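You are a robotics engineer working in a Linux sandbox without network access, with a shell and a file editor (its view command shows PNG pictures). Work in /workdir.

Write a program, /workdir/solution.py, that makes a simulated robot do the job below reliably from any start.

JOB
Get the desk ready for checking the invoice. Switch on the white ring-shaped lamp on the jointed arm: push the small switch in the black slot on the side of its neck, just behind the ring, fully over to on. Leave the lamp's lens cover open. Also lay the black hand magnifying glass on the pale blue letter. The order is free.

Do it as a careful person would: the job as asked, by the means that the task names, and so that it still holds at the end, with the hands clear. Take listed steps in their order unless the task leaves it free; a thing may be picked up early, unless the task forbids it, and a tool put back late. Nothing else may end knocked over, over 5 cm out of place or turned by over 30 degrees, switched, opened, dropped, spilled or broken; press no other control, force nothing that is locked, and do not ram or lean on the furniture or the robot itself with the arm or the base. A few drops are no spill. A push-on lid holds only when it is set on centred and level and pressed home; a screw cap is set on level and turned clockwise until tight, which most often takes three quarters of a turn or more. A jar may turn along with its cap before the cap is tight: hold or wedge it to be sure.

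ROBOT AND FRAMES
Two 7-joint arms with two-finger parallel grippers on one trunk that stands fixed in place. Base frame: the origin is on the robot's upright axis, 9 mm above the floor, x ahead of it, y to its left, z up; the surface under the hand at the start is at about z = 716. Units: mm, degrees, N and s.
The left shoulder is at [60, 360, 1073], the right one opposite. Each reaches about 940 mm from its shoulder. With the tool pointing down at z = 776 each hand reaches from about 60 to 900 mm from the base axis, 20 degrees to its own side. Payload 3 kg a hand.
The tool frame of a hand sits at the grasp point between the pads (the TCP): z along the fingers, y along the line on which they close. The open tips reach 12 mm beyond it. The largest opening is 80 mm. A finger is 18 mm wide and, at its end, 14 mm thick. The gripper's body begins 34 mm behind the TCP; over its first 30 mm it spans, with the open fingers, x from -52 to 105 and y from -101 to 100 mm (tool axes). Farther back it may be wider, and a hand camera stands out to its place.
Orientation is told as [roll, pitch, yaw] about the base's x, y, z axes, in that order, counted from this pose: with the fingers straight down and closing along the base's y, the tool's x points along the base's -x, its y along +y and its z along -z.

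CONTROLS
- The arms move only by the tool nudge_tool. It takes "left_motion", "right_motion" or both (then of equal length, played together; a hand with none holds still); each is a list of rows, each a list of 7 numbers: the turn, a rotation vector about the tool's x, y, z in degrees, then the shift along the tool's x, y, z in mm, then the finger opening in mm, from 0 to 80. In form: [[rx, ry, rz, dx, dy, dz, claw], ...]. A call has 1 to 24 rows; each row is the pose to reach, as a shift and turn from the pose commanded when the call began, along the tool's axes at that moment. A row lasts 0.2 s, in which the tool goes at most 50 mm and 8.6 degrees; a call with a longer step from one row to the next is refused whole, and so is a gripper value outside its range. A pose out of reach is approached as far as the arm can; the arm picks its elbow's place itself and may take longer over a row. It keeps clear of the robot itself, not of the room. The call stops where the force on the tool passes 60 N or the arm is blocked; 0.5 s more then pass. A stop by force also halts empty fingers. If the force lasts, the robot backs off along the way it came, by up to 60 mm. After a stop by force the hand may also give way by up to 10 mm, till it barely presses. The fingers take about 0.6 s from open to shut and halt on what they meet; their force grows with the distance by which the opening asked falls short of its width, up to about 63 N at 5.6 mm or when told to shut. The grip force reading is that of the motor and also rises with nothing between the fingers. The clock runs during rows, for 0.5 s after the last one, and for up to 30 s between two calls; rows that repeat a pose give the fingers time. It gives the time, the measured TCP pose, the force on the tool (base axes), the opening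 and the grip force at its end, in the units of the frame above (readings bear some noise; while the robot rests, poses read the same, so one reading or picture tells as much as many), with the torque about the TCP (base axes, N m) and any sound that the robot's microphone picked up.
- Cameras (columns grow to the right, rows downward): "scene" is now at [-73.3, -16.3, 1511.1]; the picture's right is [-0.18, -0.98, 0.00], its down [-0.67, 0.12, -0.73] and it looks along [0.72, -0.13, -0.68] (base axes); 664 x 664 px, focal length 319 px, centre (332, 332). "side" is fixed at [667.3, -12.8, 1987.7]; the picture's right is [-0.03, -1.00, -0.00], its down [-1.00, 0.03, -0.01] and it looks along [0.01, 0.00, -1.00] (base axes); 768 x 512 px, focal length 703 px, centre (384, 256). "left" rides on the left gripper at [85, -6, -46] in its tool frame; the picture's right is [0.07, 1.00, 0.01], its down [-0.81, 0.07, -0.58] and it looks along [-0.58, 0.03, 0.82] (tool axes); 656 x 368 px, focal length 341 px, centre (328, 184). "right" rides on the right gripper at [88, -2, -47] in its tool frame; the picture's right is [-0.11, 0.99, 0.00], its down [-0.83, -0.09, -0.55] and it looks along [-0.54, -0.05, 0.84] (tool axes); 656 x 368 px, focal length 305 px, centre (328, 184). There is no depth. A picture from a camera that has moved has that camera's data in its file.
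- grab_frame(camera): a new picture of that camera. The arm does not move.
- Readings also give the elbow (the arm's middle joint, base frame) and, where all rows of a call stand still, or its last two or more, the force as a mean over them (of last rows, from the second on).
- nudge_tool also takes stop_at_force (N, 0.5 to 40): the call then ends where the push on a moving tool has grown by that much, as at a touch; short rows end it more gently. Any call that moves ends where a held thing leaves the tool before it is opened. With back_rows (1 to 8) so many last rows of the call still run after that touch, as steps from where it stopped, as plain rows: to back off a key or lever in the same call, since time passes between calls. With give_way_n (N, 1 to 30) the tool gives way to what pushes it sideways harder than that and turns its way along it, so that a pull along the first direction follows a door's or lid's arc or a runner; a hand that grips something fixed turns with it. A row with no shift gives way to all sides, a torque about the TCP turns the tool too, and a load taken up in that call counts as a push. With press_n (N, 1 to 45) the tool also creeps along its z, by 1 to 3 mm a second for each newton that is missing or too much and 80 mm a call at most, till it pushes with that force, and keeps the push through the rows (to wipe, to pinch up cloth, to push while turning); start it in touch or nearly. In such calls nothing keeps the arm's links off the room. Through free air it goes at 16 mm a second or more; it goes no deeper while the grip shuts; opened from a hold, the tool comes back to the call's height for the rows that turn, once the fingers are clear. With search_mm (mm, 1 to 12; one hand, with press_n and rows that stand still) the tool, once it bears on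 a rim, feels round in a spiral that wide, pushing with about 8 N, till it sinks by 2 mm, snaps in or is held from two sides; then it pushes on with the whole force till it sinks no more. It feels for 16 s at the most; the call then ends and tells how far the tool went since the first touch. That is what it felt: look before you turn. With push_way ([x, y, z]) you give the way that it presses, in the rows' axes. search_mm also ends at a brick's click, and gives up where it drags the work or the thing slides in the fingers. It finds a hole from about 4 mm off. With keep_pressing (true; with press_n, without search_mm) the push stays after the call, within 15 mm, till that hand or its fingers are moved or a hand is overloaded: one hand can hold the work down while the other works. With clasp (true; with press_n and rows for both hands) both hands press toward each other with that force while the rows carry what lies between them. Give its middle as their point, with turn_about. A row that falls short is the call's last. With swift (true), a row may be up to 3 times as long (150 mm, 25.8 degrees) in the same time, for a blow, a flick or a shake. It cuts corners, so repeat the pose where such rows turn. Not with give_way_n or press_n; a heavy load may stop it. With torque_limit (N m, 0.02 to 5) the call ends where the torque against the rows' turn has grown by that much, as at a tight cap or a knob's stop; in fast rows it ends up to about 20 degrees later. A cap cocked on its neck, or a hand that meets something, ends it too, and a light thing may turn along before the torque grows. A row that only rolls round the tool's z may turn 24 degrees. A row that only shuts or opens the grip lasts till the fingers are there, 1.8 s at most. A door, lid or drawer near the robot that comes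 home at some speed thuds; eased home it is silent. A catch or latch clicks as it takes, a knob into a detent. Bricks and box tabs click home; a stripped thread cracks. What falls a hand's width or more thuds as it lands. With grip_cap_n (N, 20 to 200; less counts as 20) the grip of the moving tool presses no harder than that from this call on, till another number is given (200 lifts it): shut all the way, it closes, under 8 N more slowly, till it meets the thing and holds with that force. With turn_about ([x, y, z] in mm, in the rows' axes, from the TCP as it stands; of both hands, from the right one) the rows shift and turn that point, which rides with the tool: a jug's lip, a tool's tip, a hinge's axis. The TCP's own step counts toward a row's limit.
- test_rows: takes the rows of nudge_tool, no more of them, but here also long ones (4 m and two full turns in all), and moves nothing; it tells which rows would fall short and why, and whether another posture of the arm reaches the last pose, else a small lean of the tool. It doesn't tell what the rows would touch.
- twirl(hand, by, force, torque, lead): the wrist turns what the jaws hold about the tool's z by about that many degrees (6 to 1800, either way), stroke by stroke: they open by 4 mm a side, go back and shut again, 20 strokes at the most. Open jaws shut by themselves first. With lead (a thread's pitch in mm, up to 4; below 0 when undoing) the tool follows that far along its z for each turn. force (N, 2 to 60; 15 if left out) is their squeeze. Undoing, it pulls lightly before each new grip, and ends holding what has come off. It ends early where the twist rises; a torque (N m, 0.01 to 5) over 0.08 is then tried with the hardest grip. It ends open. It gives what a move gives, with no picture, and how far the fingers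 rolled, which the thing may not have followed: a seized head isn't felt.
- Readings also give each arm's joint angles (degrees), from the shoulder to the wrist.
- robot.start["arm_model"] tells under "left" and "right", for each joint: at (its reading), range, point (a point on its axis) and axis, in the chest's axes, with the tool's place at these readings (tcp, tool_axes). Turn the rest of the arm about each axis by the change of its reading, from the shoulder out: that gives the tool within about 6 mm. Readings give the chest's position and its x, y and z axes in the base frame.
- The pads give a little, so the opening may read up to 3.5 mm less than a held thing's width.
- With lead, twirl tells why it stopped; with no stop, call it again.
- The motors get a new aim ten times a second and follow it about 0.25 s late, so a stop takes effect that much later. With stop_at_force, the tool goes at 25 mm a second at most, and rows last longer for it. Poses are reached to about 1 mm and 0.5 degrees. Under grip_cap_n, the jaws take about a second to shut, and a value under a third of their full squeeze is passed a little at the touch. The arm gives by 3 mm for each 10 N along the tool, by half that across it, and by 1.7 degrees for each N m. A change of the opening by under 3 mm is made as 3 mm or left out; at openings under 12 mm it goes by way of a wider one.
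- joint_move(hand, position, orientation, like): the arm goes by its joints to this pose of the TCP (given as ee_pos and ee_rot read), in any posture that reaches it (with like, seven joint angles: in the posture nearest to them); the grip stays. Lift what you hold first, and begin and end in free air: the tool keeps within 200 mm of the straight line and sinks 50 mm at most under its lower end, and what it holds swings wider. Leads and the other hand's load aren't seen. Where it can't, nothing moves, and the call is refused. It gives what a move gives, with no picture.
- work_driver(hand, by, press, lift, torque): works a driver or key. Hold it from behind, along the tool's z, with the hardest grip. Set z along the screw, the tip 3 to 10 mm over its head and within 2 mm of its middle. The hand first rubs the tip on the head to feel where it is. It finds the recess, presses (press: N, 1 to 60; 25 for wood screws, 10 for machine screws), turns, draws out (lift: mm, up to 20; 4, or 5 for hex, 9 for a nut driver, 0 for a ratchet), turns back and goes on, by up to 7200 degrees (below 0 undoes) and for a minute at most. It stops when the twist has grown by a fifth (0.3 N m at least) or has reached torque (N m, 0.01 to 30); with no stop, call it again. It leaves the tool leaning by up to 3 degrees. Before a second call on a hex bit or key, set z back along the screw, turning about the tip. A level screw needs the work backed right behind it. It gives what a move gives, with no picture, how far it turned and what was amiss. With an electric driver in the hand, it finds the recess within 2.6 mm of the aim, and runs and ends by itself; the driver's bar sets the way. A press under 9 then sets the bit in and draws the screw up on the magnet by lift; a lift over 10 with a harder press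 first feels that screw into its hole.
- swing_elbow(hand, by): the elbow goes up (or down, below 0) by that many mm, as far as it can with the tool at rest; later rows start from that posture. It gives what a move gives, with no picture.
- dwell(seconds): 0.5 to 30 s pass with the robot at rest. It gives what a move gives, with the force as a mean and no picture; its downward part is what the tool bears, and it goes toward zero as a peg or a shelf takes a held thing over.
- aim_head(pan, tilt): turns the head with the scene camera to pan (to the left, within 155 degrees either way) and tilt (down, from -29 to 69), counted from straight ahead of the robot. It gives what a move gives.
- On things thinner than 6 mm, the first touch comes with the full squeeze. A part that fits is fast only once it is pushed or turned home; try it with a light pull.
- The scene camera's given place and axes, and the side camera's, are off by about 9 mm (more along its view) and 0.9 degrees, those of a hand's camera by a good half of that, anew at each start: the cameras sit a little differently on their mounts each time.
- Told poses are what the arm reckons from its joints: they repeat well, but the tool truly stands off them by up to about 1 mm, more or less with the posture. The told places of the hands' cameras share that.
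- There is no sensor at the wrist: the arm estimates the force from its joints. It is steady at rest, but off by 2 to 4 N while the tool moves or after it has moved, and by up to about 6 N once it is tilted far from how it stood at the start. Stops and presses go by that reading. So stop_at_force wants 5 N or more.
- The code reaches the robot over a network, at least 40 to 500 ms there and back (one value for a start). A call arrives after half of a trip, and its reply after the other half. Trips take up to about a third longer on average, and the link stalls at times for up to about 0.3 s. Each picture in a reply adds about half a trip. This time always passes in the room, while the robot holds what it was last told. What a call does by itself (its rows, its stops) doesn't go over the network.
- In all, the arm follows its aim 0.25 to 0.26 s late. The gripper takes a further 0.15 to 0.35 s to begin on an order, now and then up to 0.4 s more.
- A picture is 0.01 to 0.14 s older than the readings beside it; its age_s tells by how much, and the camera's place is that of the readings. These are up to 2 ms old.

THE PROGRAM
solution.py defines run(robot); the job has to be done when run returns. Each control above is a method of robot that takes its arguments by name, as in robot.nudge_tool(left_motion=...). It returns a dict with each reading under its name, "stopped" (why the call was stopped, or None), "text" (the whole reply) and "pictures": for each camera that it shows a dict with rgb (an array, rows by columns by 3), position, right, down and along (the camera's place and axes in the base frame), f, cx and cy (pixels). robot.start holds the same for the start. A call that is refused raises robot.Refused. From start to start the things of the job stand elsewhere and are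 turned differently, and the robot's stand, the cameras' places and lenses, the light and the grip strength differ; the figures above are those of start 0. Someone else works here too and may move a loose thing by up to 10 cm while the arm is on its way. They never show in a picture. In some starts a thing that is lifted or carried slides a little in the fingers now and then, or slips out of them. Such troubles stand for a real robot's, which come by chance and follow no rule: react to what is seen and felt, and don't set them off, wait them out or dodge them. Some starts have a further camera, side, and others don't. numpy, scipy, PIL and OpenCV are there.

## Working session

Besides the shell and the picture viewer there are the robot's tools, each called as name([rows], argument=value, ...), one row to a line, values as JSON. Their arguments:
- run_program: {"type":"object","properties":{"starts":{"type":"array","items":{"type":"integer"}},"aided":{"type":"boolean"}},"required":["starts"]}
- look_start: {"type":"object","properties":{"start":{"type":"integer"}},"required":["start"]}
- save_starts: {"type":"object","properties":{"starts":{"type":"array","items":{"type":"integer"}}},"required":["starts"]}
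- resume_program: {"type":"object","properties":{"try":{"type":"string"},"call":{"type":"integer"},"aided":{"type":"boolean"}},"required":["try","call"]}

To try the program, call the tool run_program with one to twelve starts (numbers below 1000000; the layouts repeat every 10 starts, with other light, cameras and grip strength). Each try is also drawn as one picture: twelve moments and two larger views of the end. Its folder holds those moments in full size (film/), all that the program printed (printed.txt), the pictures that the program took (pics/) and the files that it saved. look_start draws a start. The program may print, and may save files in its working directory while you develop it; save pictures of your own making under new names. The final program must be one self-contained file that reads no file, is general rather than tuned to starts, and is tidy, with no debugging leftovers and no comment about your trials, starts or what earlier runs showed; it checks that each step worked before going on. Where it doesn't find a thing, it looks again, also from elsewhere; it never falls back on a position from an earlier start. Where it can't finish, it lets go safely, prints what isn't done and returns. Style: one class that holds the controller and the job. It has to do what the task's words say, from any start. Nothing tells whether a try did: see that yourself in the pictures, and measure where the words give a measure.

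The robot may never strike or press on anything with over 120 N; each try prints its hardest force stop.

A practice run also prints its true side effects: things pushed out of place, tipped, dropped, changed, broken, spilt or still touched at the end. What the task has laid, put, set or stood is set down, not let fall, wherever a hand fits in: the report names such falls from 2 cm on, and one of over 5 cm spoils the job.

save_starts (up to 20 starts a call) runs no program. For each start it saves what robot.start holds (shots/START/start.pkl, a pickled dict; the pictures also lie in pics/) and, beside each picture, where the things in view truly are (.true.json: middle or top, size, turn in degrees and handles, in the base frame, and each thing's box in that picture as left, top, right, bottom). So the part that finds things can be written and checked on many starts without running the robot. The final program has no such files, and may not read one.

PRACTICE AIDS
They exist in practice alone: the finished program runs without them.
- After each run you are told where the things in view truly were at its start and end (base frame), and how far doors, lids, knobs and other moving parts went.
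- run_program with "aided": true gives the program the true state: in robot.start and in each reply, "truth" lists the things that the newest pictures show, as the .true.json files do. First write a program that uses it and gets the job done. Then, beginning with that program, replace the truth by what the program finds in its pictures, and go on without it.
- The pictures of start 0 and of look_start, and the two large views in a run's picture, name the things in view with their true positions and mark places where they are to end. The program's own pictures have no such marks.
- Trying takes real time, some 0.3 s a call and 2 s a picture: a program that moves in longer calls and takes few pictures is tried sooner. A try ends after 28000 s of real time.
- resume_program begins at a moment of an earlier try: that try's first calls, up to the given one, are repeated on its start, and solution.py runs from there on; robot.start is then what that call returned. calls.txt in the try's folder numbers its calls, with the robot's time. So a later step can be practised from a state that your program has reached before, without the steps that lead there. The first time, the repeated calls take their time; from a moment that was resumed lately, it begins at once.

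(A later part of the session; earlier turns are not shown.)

```bash
cd /workdir && ls && wc -l vis.py desk.py job.py dbg.py && cat vis.py
```

```text
ba.py
base.py
cal.pkl
dbg.py
desk.py
dims.py
dl.py
ed.py
ex1.py
ex2.py
ex3.py
ex4.py
ex5.py
fing.py
job.py
mont.py
ov.py
pics
runs
shots
solution.py
start0
t1.py
tv1.py
tv2.py
tv3.py
tv4.py
v
vis.py
  356 vis.py
  225 desk.py
  557 job.py
   36 dbg.py
 1174 total
"""Switch on the ring lamp and lay the hand magnifier on the pale blue letter.

Units are mm, degrees and N. Places are in the base frame unless said otherwise.
"""
from itertools import chain
from types import SimpleNamespace

import cv2
import numpy as np
from scipy import ndimage
from scipy.optimize import least_squares
from scipy.spatial.transform import Rotation

HANDS = ("left", "right")
UP = np.array([0.0, 0.0, 1.0])
TOOL_DOWN = np.diag([-1.0, 1.0, -1.0])
TIP = 12.0                  # the finger tips reach this far beyond the TCP
ROUGH_DESK_Z = 720.0        # only the middle of the searches; the height is measured

# The lamp head is measured from its switch knob at "off": along the slot toward
# the ring, out of the neck's side, and out of the ring's front.
ALONG, OUT, FRONT = np.eye(3)
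RING_MIDDLE = np.array([139.7, -31.4, 0.0])
KNUCKLE_FACE = np.array([-43.7, -17.4, 56.8])
COVER_HINGE = np.array([73.8, -31.4, 26.1])
COVER_OPEN = 103.0
SLOT_FACE = -3.2
SWITCH_TRAVEL = 14.0

LETTER_SIZE = (162.0, 114.0)
LETTER_TOP = 5.0
LEAST_SHEET_MATCH = 0.7
GLASS_MID_HEIGHT = 9.0
GRASP_OFFSET = 30.0         # from the magnifier's middle toward the end of its handle
GRASP_OPENING = 50.0

# Where the hand's camera looks at the switch from, in the lamp head's axes: the way to the
# camera, its distance, how far along the slot it aims, and where the top of the picture points.
WHOLE_HEAD = ([-0.24, 0.60, 0.74], 360, 40, [0.45, 0, 0.89])
SWITCH_VIEWS = (([0.11, 0.80, 0.56], 215, 10, [0, 0, 1]),
                ([-0.47, 0.80, 0.30], 200, 10, [-0.89, 0, 0.45]))
SQUARE_TO_SLOT = ([0.0, 0.88, 0.47], 190, 7, [-0.89, 0, 0.45])

# Balls (x, y, z, radius) in the tool's axes that enclose fingers, gripper, camera and wrist.
HAND_BALLS = np.array([[0, -45, -5, 22], [0, 45, -5, 22], [0, -65, -74, 44], [0, 0, -74, 44],
                       [0, 65, -74, 44], [85, 0, -55, 30], [0, 0, -155, 75], [0, 0, -230, 75]], float)


# ---------------------------------------------------------------- geometry

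def unit(vector):
    vector = np.asarray(vector, float)
    return vector / np.maximum(np.linalg.norm(vector, axis=-1, keepdims=True), 1e-9)


def heading(angle):
    """The level unit vector at this angle from the x axis."""
    angle = np.radians(angle)
    return np.stack([np.cos(angle), np.sin(angle), np.zeros_like(angle)], -1)


def angle_of(vector):
    return np.degrees(np.arctan2(vector[..., 1], vector[..., 0]))


def wrap(angle):
    return (angle + 180.0) % 360.0 - 180.0


def level_distance(a, b):
    return np.linalg.norm((a - b)[..., :2], axis=-1)


def grid(*ranges):
    """Every combination of the given values, one to a row."""
    return np.stack(np.meshgrid(*ranges, indexing="ij"), -1).reshape(-1, len(ranges)).astype(float)


def line(start, end, count):
    """Points along a straight edge, each with its tangent."""
    points = np.linspace(start, end, count)
    return np.stack([points, np.broadcast_to(unit(points[-1] - points[0]), points.shape)], 1)


def arc(middle, first, second, radius, span, count):
    """Points along a round edge, each with its tangent."""
    t = np.radians(np.linspace(*span, count))[:, None]
    return np.stack([middle + radius * (np.cos(t) * first + np.sin(t) * second),
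                     np.cos(t) * second - np.sin(t) * first], 1)


# ---------------------------------------------------------------- pictures

def make_view(picture, tool=None, opening=None, mount_error=np.zeros(6)):
    """A picture with its camera. In a hand's picture the fingers are masked out."""
    rgb = np.asarray(picture["rgb"], np.float32)
    view = SimpleNamespace(
        rgb=rgb, eye=np.array(picture["position"], float), f=picture["f"],
        axes=np.column_stack([picture["right"], picture["down"], picture["along"]]),
        centre=np.array([picture["cx"], picture["cy"]]) - 0.5,
        tool=tool, opening=opening, valid=np.ones(rgb.shape[:2], np.float32))
    if tool is not None:
        view = remounted(view, mount_error)
        for side in (-1, 1):
            finger = np.vstack([grid([-14, 14], [-5, 19], [16, -4]), grid([-16, 16], [0, 36], [-30])])
            finger[:, 1] = side * (finger[:, 1] + opening / 2)
            corners = project(view, finger @ tool[0].T + tool[1]).astype(np.int32)
            cv2.fillConvexPoly(view.valid, cv2.convexHull(corners), 0.0)
    return view


def remounted(view, error):
    """The view with its camera shifted by error[:3] and turned by error[3:], in its own axes."""
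    turn = Rotation.from_rotvec(error[3:], degrees=True).as_matrix()
    return SimpleNamespace(**{**vars(view), "eye": view.eye + view.axes @ error[:3],
                              "axes": view.axes @ turn})


def project(view, points):
    local = (points - view.eye) @ view.axes
    return local[..., :2] / np.maximum(local[..., 2:], 1.0) * view.f + view.centre


def sample(image, pixels):
    """The image's values at any array of pixel places; zero outside it."""
    flat = np.clip(pixels.reshape(-1, 2), -9.0, 9999.0).astype(np.float32)
    padded = np.pad(flat, ((0, -len(flat) % 1024), (0, 0))).reshape(-1, 1024, 2)
    values = cv2.remap(image, padded, None, cv2.INTER_LINEAR).reshape(-1, *image.shape[2:])
    return values[:len(flat)].reshape(*pixels.shape[:-1], *image.shape[2:])


def blur(image, sigma):
    return cv2.GaussianBlur(image, (0, 0), sigma)


def gradients(image):
    return cv2.Sobel(image, -1, 1, 0, scale=0.125), cv2.Sobel(image, -1, 0, 1, scale=0.125)


def edge_field(view, spread):
    """Per pixel: the edge's doubled direction, and how plain and grey the surface is."""
    gx, gy = gradients(blur(view.rgb, 0.8))
    xx, yy, xy = (gx * gx).mean(2), (gy * gy).mean(2), (gx * gy).mean(2)
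    energy = xx + yy + 12.0
    colour = blur(view.rgb, 1.0) + 8.0
    tint = np.ptp(colour, axis=2) / colour.max(2)
    plain = 12.0 / energy * np.clip((0.4 - tint) / 0.15, 0, 1) * np.clip(colour.max(2) / 45 - 1, 0, 1)
    return blur(np.dstack([(xx - yy) / energy, 2 * xy / energy, plain]) * view.valid[..., None], spread)


def nearest_edges(image, pixels, tangents, reach):
    """For each model point the best picture edge across it: place, normal and strength."""
    normals = unit(tangents)[:, ::-1] * [1, -1]
    steps = np.arange(-reach - 1, reach + 1.01, 0.25)
    profile = sample(image, pixels[:, None] + steps[:, None] * normals[:, None])
    rise = np.linalg.norm(profile[:, 8:] - profile[:, :-8], axis=2)
    steps = steps[5:-5]
    peaks = rise[:, 1:-1] * (rise[:, 1:-1] >= np.maximum(rise[:, 2:], rise[:, :-2]))
    best = (peaks / (peaks + 25) * np.exp(-0.5 * (steps / reach) ** 2)).argmax(1)
    inside = ((pixels > reach + 2) & (pixels < np.array(image.shape[1::-1]) - reach - 3)).all(1)
    return pixels + steps[best, None] * normals, normals, peaks[np.arange(len(best)), best] * inside


# ---------------------------------------------------------------- fingers

def finger_edges(view):
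    """The pads' borders and the finger tips, on the side that faces the hand's camera."""
    edges = []
    for side in (-1, 1):
        pad, seam, back = side * (view.opening / 2 + np.array([2.0, 8.4, 12.0]))
        edges += [line([9, seam, -3], [9, seam, 9], 10), line([9, pad, 10.3], [9, back, 10.3], 8)]
    edges = np.concatenate(edges) @ view.tool[0].T
    edges[:, 0] += view.tool[1]
    return edges


def camera_shift(view):
    """How far a hand's camera sits off its told place, from where it sees the fingers."""
    grey = np.log(blur(view.rgb.mean(2), 0.8) + 10)
    inside = np.ones_like(grey)
    seam = grid([9], [-1, 1], np.arange(-3.7, 10.4, 1.0))

    def match(shifts):
        pad, back = (project(view, (seam * [1, view.opening / 2 + y, 1]) @ view.tool[0].T
                             + view.tool[1] - (shifts @ view.axes.T)[:, None]) for y in (7.7, 9.1))
        contrast = np.clip((sample(grey, back) - sample(grey, pad)) / 0.9, 0, 1) - 0.3
        seen = np.minimum(sample(inside, pad), sample(inside, back)) > 0.99
        return (contrast * seen).sum(1) - ((shifts / [8, 8, 14]) ** 2).sum(1)

    coarse = grid(np.arange(-10, 10.1, 0.5), np.arange(-10, 11), np.arange(-18, 19))
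    fine = coarse[match(coarse).argmax()] + grid(*[np.arange(-1, 1.1, 0.25)] * 3)
    return fine[match(fine).argmax()]


# ---------------------------------------------------------------- the lamp

def lamp_axes(lamp):
    """Rows ALONG, OUT, FRONT for lamp poses (x, y, z of the knob, yaw, lean from upright)."""
    ahead, lean = heading(lamp[..., 3]), np.radians(lamp[..., 4:5])
    return np.stack([np.sin(lean) * ahead - np.cos(lean) * UP, np.cross(ahead, UP),
                     np.cos(lean) * ahead + np.sin(lean) * UP], -2)


def on_lamp(lamp, points):
    origin = lamp[:3] if lamp.ndim == 1 else lamp[:, None, :3]
    return np.asarray(points, float) @ lamp_axes(lamp) + origin


def head_edges():
    """The sharp edges of the ring and of the knuckle that carries it."""
    rims = [(65.6, 19.9, (-70, 160), 30), (99.4, 9.9, (-10, 155), 24),
            (93.9, -18.8, (60, 155), 16), (62.3, -26.0, (-70, -10), 8)]
    return np.concatenate([arc(KNUCKLE_FACE, ALONG, FRONT, 17.6, (0, 345), 24)] + [
        arc(RING_MIDDLE + depth * FRONT, ALONG, OUT, radius, span, count)
        for radius, depth, span, count in rims])


def slot_edges():
    """The border of the half of the slot that lies bare while the lamp is off."""
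    return np.concatenate([line([22, SLOT_FACE, -7], [22, SLOT_FACE, 7], 10),
                           line([11, SLOT_FACE, 8.8], [20, SLOT_FACE, 8.8], 8),
                           line([14, SLOT_FACE, -8.8], [20, SLOT_FACE, -8.8], 6)])


def cover_edges(opened, count):
    """The rim of the lens cover, opened by this angle."""
    way = np.cos(np.radians(opened)) * ALONG + np.sin(np.radians(opened)) * FRONT
    return arc(COVER_HINGE + 66 * way, way, OUT, 63, (25, 335), count)


def head_outline():
    """The head's edges as seen from afar, with its neck and its open cover."""
    return np.concatenate([
        head_edges()[::2],
        arc(RING_MIDDLE + 9.9 * FRONT, ALONG, OUT, 99.4, (-125, 50), 20),
        arc(RING_MIDDLE + 19.9 * FRONT, ALONG, OUT, 65.6, (10, 140), 8),
        cover_edges(COVER_OPEN, 12),
        line([-22, -57, 19], [40, -57, 19], 5), line([-22, -6, -16], [40, -6, -16], 5)])


def edge_match(lamps, edges, view, field):
    """How well these edges of the lamp fall on the picture's edges, for each lamp pose."""
    pixels = project(view, on_lamp(lamps, edges[:, 0]))
    tx, ty = np.moveaxis(unit(project(view, on_lamp(lamps, edges.sum(1))) - pixels), -1, 0)
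    found = sample(field, pixels)
    return (found[..., 0] * (ty * ty - tx * tx) - found[..., 1] * 2 * tx * ty).mean(-1)


def head_match(lamps, view, field):
    """How well each of the lamp poses explains the picture."""
    face = arc(RING_MIDDLE + 15 * FRONT, ALONG, OUT, 83, (-100, 170), 16)[:, 0]
    plain = sample(field, project(view, on_lamp(lamps, face)))[..., 2].mean(-1)
    return edge_match(lamps, head_outline(), view, field) + 0.3 * plain


def lamps_from_rings(rings):
    """Lamp poses from poses that give the ring's middle in place of the knob."""
    lamps = rings.copy()
    lamps[..., :3] -= RING_MIDDLE @ lamp_axes(rings)
    return lamps


def settle_lamp(lamp, views, fields, spread, count):
    """The best lamp pose near this one, by a narrowing random search, and its match."""
    random = np.random.default_rng(0)
    best = np.r_[on_lamp(lamp, RING_MIDDLE), lamp[3:]][None]
    for narrowing in 0.65 ** np.arange(7):
        rings = best[random.integers(len(best), size=count)]
        rings = np.vstack([best, rings + random.normal(size=(count, 5)) * spread * narrowing])
        match = np.mean([head_match(lamps_from_rings(rings), view, field)
                         for view, field in zip(views, fields)], 0)
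        best = rings[np.argsort(-match)[:count // 60]]
    return lamps_from_rings(best[0]), match.max()


def find_lamp(view):
    """Search a whole picture for the lamp head. Gives its rough pose and its match."""
    rough, sharp = edge_field(view, 2.0), edge_field(view, 1.0)
    rows, columns = np.nonzero(view.valid[::3, ::3])
    rays = np.c_[(3 * np.c_[columns, rows] - view.centre) / view.f, np.ones(len(rows))] @ view.axes.T
    rays = rays[rays[:, 2] < -0.1]
    places = view.eye + rays * (ROUGH_DESK_Z + 240 - view.eye[2]) / rays[:, 2:]
    places = places[np.abs(np.linalg.norm(places[:, :2], axis=1) - 800) < 420]
    if not len(places):
        return None, 0.0
    guesses = []
    for turn in range(-30, 76, 15):
        lamps = lamps_from_rings(np.c_[places, angle_of(-places) + turn, np.full(len(places), 27.0)])
        match = head_match(lamps, view, rough)
        guesses.append((match.max(), lamps[match.argmax()]))
    guesses.sort(key=lambda guess: -guess[0])
    return max((settle_lamp(lamp, [view], [sharp], [12, 12, 12, 8, 2], 600) for _, lamp in guesses[:4]),
               key=lambda result: result[1])


def fit_lamp(lamp, views):
    """Fit the lamp's pose and the error of the hand camera's mount to the edges in its views.

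    Gives the pose, the error, and the share of the slot's border that was found where it should be.
    """
    slot = slot_edges()
    model = np.concatenate([slot, head_edges()])
    fingers = [finger_edges(view) for view in views]
    images = [blur(view.rgb, 0.8) for view in views]
    start = np.r_[lamp, np.zeros(6)]
    doubt = np.array([30, 30, 30, 8, 8, 3, 3, 3, 0.4, 0.4, 0.4])

    def pixels(x, k, ahead=0.0):
        points = np.vstack([on_lamp(x[:5], model[:, 0] + ahead * model[:, 1]),
                            fingers[k][:, 0] + ahead * fingers[k][:, 1]])
        return project(remounted(views[k], x[5:]), points)

    def misses(x, found):
        return [((pixels(x, k) - places) * normals).sum(1) for k, (places, normals, _) in enumerate(found)]

    def residuals(x, found):
        return np.concatenate([miss[edge[2] > 7] for miss, edge in zip(misses(x, found), found)]
                              + [(x - start) / doubt])

    x = start
    for reach in (9, 6, 4, 3, 2):
        found = [nearest_edges(image, pixels(x, k), pixels(x, k, 0.1) - pixels(x, k), reach)
                 for k, image in enumerate(images)]
        x = least_squares(residuals, x, args=(found,), loss="cauchy", f_scale=reach / 4, max_nfev=20).x
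    hits = [((np.abs(miss) < 1.5) & (edge[2] > 20))[:len(slot)] for miss, edge in zip(misses(x, found), found)]
    return x[:5], x[5:], np.mean(hits)


def bare_slot(view, lamp):
    """How much of the black slot lies bare behind the knob and ahead of it, in mm."""
    along = np.arange(-14, 28, 0.25)
    points = grid(along, [SLOT_FACE], [-3, 0, 3])
    profile = sample(view.rgb, project(view, on_lamp(lamp, points))).reshape(len(along), -1).mean(1)
    black, white = np.percentile(profile, [12, 65])
    runs, count = ndimage.label(profile < (black + white) / 2)
    if black > 0.6 * white or not count:
        return 0.0, 0.0
    run = along[runs == 1 + np.bincount(runs)[1:].argmax()]
    return (np.ptp(run), 0.0) if run.mean() < SWITCH_TRAVEL / 2 else (0.0, np.ptp(run))


def cover_angle(views, lamp):
    """How far the lens cover stands open."""
    angles, fields = np.arange(20, 116, 3), [edge_field(view, 2.0) for view in views]
    return max(angles, key=lambda angle: sum(edge_match(lamp, cover_edges(angle, 40), view, field)
                                             for view, field in zip(views, fields)))


def lamp_hull(lamp):
    """Points over the lamp's head, open cover and arm, for keeping clear of them."""
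    cover = cover_edges(COVER_OPEN, 16)[:, 0]
    tab = COVER_HINGE + 152 * unit(cover.mean(0) - COVER_HINGE)
    rims = [arc(RING_MIDDLE + depth * FRONT, ALONG, OUT, 100, (0, 345), 24)[:, 0] for depth in (-20, 15)]
    head = np.vstack([cover, tab, *rims, grid([-30, 10], [-60, 5], [-20, 22]), grid([-60, -30], [-46, -17], [70])])
    arm = on_lamp(lamp, KNUCKLE_FACE) - np.arange(0, 300, 30)[:, None] * (heading(lamp[3]) - 0.12 * UP)
    return np.vstack([on_lamp(lamp, head), arm])
```

```bash
cd /workdir && cat desk.py && cat dbg.py
```

```text
# ---------------------------------------------------------------- the desk

def desk_patch(middle, half, step):
    """A level square of points about middle; its columns run along x and its rows along y."""
    steps = np.arange(-half, half + step / 2, step)
    x, y = np.meshgrid(steps, steps)
    return middle + np.dstack([x, y, np.zeros_like(x)])


def from_above(view, patch):
    """The picture's colours on a level patch, and which of its points are seen."""
    pixels = project(view, patch)
    return sample(view.rgb, pixels), sample(view.valid, pixels) > 0.99


def closed(image, size):
    """The image without its dark marks that are narrower than size."""
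    return cv2.morphologyEx(image, cv2.MORPH_CLOSE, cv2.getStructuringElement(cv2.MORPH_ELLIPSE, (size, size)))


def surface_height(first, second, middle):
    """The height at which two views of the flat things about middle agree best."""
    heights, agreement = middle[2] + np.arange(-30, 31), []
    for height in heights:
        patch = desk_patch(np.r_[middle[:2], height], 80, 2)
        (a, seen_a), (b, seen_b) = from_above(first, patch), from_above(second, patch)
        seen = ndimage.binary_erosion(seen_a & seen_b, iterations=6, border_value=1)
        a, b = (np.tanh((blur(image, 1) - blur(image, 3))[seen] / 10) for image in (a, b))
        agreement.append((a * b).sum() / np.sqrt((a * a).sum() * (b * b).sum() + 1))
    return heights[np.argmax(agreement)] if max(agreement) > 0.4 else None


def thin_dark(view, patch, step):
    """From 0 to 1: how far each point belongs to a narrow black thing, its highlights included."""
    rgb, seen = from_above(view, patch)
    light = rgb.max(2) * seen
    darkness = 1 - (light + 10) / (closed(light, int(22 / step) * 2 + 1) + 10)
    tint = np.ptp(rgb, axis=2) / (light + 30)
    dark = np.clip((darkness - 0.15) / 0.3, 0, 1) * np.clip((0.42 - tint) / 0.15, 0, 1) * seen
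    return closed(dark, int(8 / step) * 2 + 1), seen.astype(np.float32)


def find_glass(view, middle, half):
    """The best match of a black rim with a handle in a square of the desk, or None."""
    step = 2.0
    patch = desk_patch(middle + GLASS_MID_HEIGHT * UP, half, step)
    dark, seen = thin_dark(view, patch, step)

    def at(image, points):
        return sample(image, (points - patch[0, 0])[..., :2] / step)

    radius = np.linalg.norm(desk_patch(np.zeros(3), 64, step), axis=2)
    rim, hole, around = np.abs(radius - 40) < 5, radius < 26, np.abs(radius - 59) < 5
    kernel = rim / rim.sum() - 0.7 * hole / hole.sum() - 0.7 * around / around.sum()
    response = cv2.filter2D(dark, -1, kernel, borderType=cv2.BORDER_CONSTANT)
    peaks = np.argwhere((response == ndimage.maximum_filter(response, 15)) & (response > 0.15))
    ways = heading(np.arange(0.0, 360.0, 2.0))
    best = None
    for peak in sorted(map(tuple, peaks), key=lambda peak: -response[peak])[:12]:
        ring = patch[peak]
        spokes = ring + ways[:, None] * np.arange(62, 125, 4)[:, None]
        across = np.cross(UP, ways)[:, None]
        spoke_match = (np.mean([at(dark, spokes + side * across) for side in (-6, 0, 6)], 0)
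                       - np.mean([at(dark, spokes + side * across) for side in (-28, 28)], 0)).mean(1)
        way = ways[spoke_match.argmax()]
        rim_match = at(dark, ring + ways[:, None] * np.arange(34, 47, 2)[:, None]).max(1).mean()
        match = min(spoke_match.max(), rim_match, 2 * response[peak])
        if match < 0.5 or (best and match <= best.match):
            continue
        local = grid(np.arange(60, 125, 2), np.arange(-20, 21, 1))
        points = local @ np.array([way, np.cross(UP, way)])
        way = unit(at(dark, ring + points) @ points)
        lengths = np.arange(110, 180)
        axis = ring + lengths[:, None] * way
        end = lengths[np.cumsum((at(dark, axis) - 0.5) * at(seen, axis) + 1e-3 * (lengths < 150)).argmax()]
        best = SimpleNamespace(ring=ring - GLASS_MID_HEIGHT * UP, way=way, match=match, length=end + 42.0)
        best.middle = best.ring + (end - best.length / 2) * way
    return best


def gap_to_glass(glass, points):
    """The level distance of points from the magnifier's rim and handle; below zero on them."""
    along, across = (points - glass.ring) @ glass.way, (points - glass.ring) @ np.cross(UP, glass.way)
    beyond_handle = along - np.clip(along, 50, glass.length - 54)
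    return np.minimum(np.abs(np.hypot(along, across) - 39) - 4, np.hypot(beyond_handle, across) - 9)


def glass_in_place(view, glass):
    """Whether the part of the magnifier that a close picture shows lies where it is expected."""
    patch = desk_patch(glass.middle + GLASS_MID_HEIGHT * UP, 150, 2.0)
    rgb, seen = from_above(view, patch)
    gap, light = gap_to_glass(glass, patch), rgb.max(2)
    body, ground = seen & (gap < -1), seen & (gap > 14) & (gap < 45)
    if min(body.sum(), ground.sum()) < 20:
        return False
    black = closed((seen & (light < 0.62 * np.percentile(light[ground], 60))).astype(np.uint8), 9)
    return black[body].mean() > 0.6 and black[ground].mean() < 0.12


def letter_evidence(view, patch, glass):
    """Maps of a patch: its colours, where they count, and where paper, print and pattern are."""
    rgb, seen = from_above(view, patch)
    covered = seen & (gap_to_glass(glass, patch) < 11) if glass else np.zeros_like(seen)
    known = ndimage.binary_erosion(seen, iterations=2) & ~covered
    clean = closed(rgb, 5)
    light = clean.max(2)
    warmth = (clean[..., 0] - clean[..., 2]) / (clean[..., 0] + clean[..., 2] + 10)
    bright = np.percentile(light[seen], 85) + 1
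    wood = np.percentile(warmth[seen & (light + 1 > 0.6 * bright)], 75)
    paper = np.clip((wood - 0.09 - warmth) / 0.06, 0, 1) * np.clip((light / bright - 0.55) / 0.15, 0, 1)
    on_paper = ndimage.binary_erosion(known & (paper > 0.5), iterations=2)
    gx, gy = gradients(rgb[..., 0] / bright)
    xx, yy, xy = (blur(product, 1.5) for product in (gx * gx, gy * gy, gx * gy))
    corners = np.sqrt(np.maximum(xx + yy - np.hypot(xx - yy, 2 * xy), 0) / 2)
    ink = np.clip((corners - 0.008) / 0.012, 0, 1) * on_paper
    hue_slope = np.linalg.norm(np.dstack(gradients(blur(np.diff(rgb, axis=2) / bright, 1.5))), axis=2)
    pattern = np.clip((hue_slope - 0.005) / 0.005, 0, 1) * (1 - ink) * ndimage.binary_erosion(on_paper, iterations=2)
    return np.dstack([rgb * 200 / bright, known, paper * known + covered, ink, pattern]).astype(np.float32)


def find_sheets(view, middle, half, glass=None):
    """The plain, printed, letter-sized sheets in a square of the desk; glass may lie on them."""
    step = 2.0
    patch = desk_patch(middle, half, step)
    if from_above(view, patch)[1].mean() < 0.02:
        return []
    evidence = letter_evidence(view, patch, glass)
    size = len(patch)
    length, width = (int(side / step / 2) * 2 + 1 for side in LETTER_SIZE)
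    inner, outer = (length - 6, width - 6), (length + 12, width + 12)

    def box(image, columns, rows):
        return cv2.blur(image, (columns, rows), borderType=cv2.BORDER_CONSTANT)

    def two_sides(slope, run, extent, shift, axis):
        strength = (box(slope, *run) ** 2).sum(2)
        side = ndimage.maximum_filter1d(box(strength / (strength + 9), *extent), 3, axis)
        return np.roll(side, shift, axis) + np.roll(side, -shift, axis)

    sheets = []
    for turn in np.arange(0.0, 180.0, 3.0):
        matrix = cv2.getRotationMatrix2D(((size - 1) / 2,) * 2, turn, 1.0)
        rgb = cv2.warpAffine(evidence[..., :3], matrix, (size, size))
        known, paper, ink, pattern = cv2.split(cv2.warpAffine(evidence[..., 3:], matrix, (size, size)))
        gx, gy = (slope * (known * (1 - ink))[..., None] for slope in gradients(rgb))
        outline = (two_sides(gx, (1, 11), (1, width - 8), length // 2, 1)
                   + two_sides(gy, (11, 1), (length - 8, 1), width // 2, 0)) / 4
        ink_within, ink_near = (box(ink, *extent) * extent[0] * extent[1] for extent in (inner, outer))
        match = (outline + 0.6 * (2 * ink_within - ink_near) / (ink_near + 150)
                 - 2.0 * (1 - box(paper, *inner)) - 1.5 * box(pattern, *inner))
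        for row, column in np.argwhere((match == cv2.dilate(match, np.ones((25, 25)))) & (match > 0.2)):
            offset = step * cv2.invertAffineTransform(matrix) @ [column, row, 1]
            sheets.append(SimpleNamespace(middle=patch[0, 0] + np.r_[offset, 0], way=heading(turn),
                                          match=match[row, column]))
    return best_apart(sheets)


def best_apart(sheets):
    """Of overlapping sheets only the best match, the best first."""
    kept = []
    for sheet in sorted(sheets, key=lambda sheet: -sheet.match):
        if all(level_distance(sheet.middle, other.middle) > 110 for other in kept):
            kept.append(sheet)
    return kept


def blueness(view, sheet):
    """How far blue outweighs red on a sheet; nan where the view doesn't show it."""
    points = grid(np.arange(-70, 71, 5), np.arange(-45, 46, 5)) @ np.array([sheet.way, np.cross(UP, sheet.way)])
    rgb, seen = from_above(view, sheet.middle + points)
    if seen.mean() < 0.5:
        return np.nan
    red, _, blue = rgb[seen].T
    tints = np.sort((blue - red) / (blue + red + 10))
    return tints[len(tints) // 4:-len(tints) // 8].mean()


def bluest(sheets, views):
    """The sheet that is bluer than the others, taken over all views that show them together."""
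    tints = np.array([[blueness(view, sheet) for view in views] for sheet in sheets])
    lead = np.nansum(tints[:, None] - tints[None], axis=2).min(1)
    return sheets[lead.argmax()]


def clutter_mask(view):
    """Where a picture shows neither wood nor paper."""
    red, green, blue = cv2.split(blur(view.rgb, 1.0))
    light = np.maximum(np.maximum(red, green), blue)
    coloured = light - np.minimum(np.minimum(red, green), blue) > 0.3 * light
    wooden = (red > green) & (green - blue > 0.12 * (red - blue))
    return ((coloured | (light < 0.55 * np.median(light))) & ~(coloured & wooden)).astype(np.float32)


def room_on_desk(views, middle, glass, heights):
    """A function giving the level distance of points from whatever may stand up to these heights."""
    step = 4.0
    patch = desk_patch(middle, 500, step)
    masks = [clutter_mask(view) for view in views]
    taken = np.zeros(patch.shape[:2], bool)
    for height in heights:
        seen, free = np.zeros_like(taken), np.zeros_like(taken)
        for view, mask in zip(views, masks):
            pixels = project(view, patch + height * UP)
            visible = sample(view.valid, pixels) > 0.99
            seen |= visible
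            free |= visible & ~ndimage.binary_dilation(sample(mask, pixels) > 0.5)
        taken |= seen & ~free
    taken &= gap_to_glass(glass, patch) > 24
    taken &= level_distance(patch, glass.ring) > 40
    taken[0, 0] = True
    room = (ndimage.distance_transform_edt(~taken) - ndimage.distance_transform_edt(taken)) * step
    return lambda points: sample(room.astype(np.float32), (points - patch[0, 0])[..., :2] / step)


def on_sheet(sheet, points):
    """Level places of points along and across a sheet, from its middle."""
    return (points - sheet.middle) @ np.array([sheet.way, np.cross(UP, sheet.way)]).T


def laid_out(shape, places, angles):
    """A flat shape (along, across) set at each of the places, turned by each of the angles."""
    ways = heading(np.asarray(angles, float))[..., None, :]
    return np.asarray(places)[..., None, :] + shape[:, :1] * ways + shape[:, 1:2] * np.cross(UP, ways)


def run(robot):
    import pickle
    log, lines = [], []
    def short(x):
        if isinstance(x, np.ndarray): return str(np.round(x, 1).tolist()) if x.size < 8 else 'A'
        if isinstance(x, SimpleNamespace): return 'V' if hasattr(x, 'rgb') else '{' + ' '.join(f'{k}={short(v)}' for k, v in vars(x).items()) + '}'
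        if isinstance(x, (tuple, list)): return '(' + ','.join(map(short, x)) + ')'
        if isinstance(x, (float, np.floating)): return f'{x:.2f}'
        return str(x)
    class Proxy:
        start, Refused = robot.start, robot.Refused
        def __getattr__(self, name):
            def call(**k):
                if len(lines) > 2500: raise SystemExit('cap')
                o = getattr(robot, name)(**k)
                h = 'left' if 'left_motion' in k else 'right'
                if name == 'grab_frame':
                    c = k['camera']; p = o['pictures'][c]
                    log.append(dict(cam=c, tag=len(log), pic=dict(p, rgb=cv2.imencode('.png', p['rgb'])[1]), err=np.copy(job.mount_error.get(c, 0)), state={a: b for a, b in job.state.items() if a != 'pictures'}))
                    lines.append(f'  grab {c} #{len(log) - 1}')
                elif name == 'test_rows': lines.append('  test ' + o['text'][:200])
                else: lines.append(f"  {name} {o['t']} {h} {o[h + '_ee_pos']} {o[h + '_ee_rot']} F{o[h + '_ft_force']} w{o[h + '_width']} q{np.round(o[h + '_joint angles']).astype(int).tolist()} {o.get('heard') or ''} {(o['stopped'] or '')[:110]}")
                return o
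            return call
    def traced(f, name):
        def g(*a, **k):
            r = f(*a, **k); lines.append(f'{name} -> {short(r)}'); return r
        return g
    for n in 'find_lamp fit_lamp bare_slot cover_angle surface_height find_glass find_sheets glass_in_place camera_shift bluest'.split(): globals()[n] = traced(globals()[n], n)
    for n in 'hand_for_lamp measure_lamp push_switch check_lamp rough_places measure_letter measure_glass plan_transfer pick_up lower_to_touch'.split(): setattr(DeskJob, n, traced(getattr(DeskJob, n), n))
    job = DeskJob(Proxy())
    try: job.run()
    finally:
        pickle.dump(log, open('log.pkl', 'wb')); open('trace.txt', 'w').write('\n'.join(lines))
```

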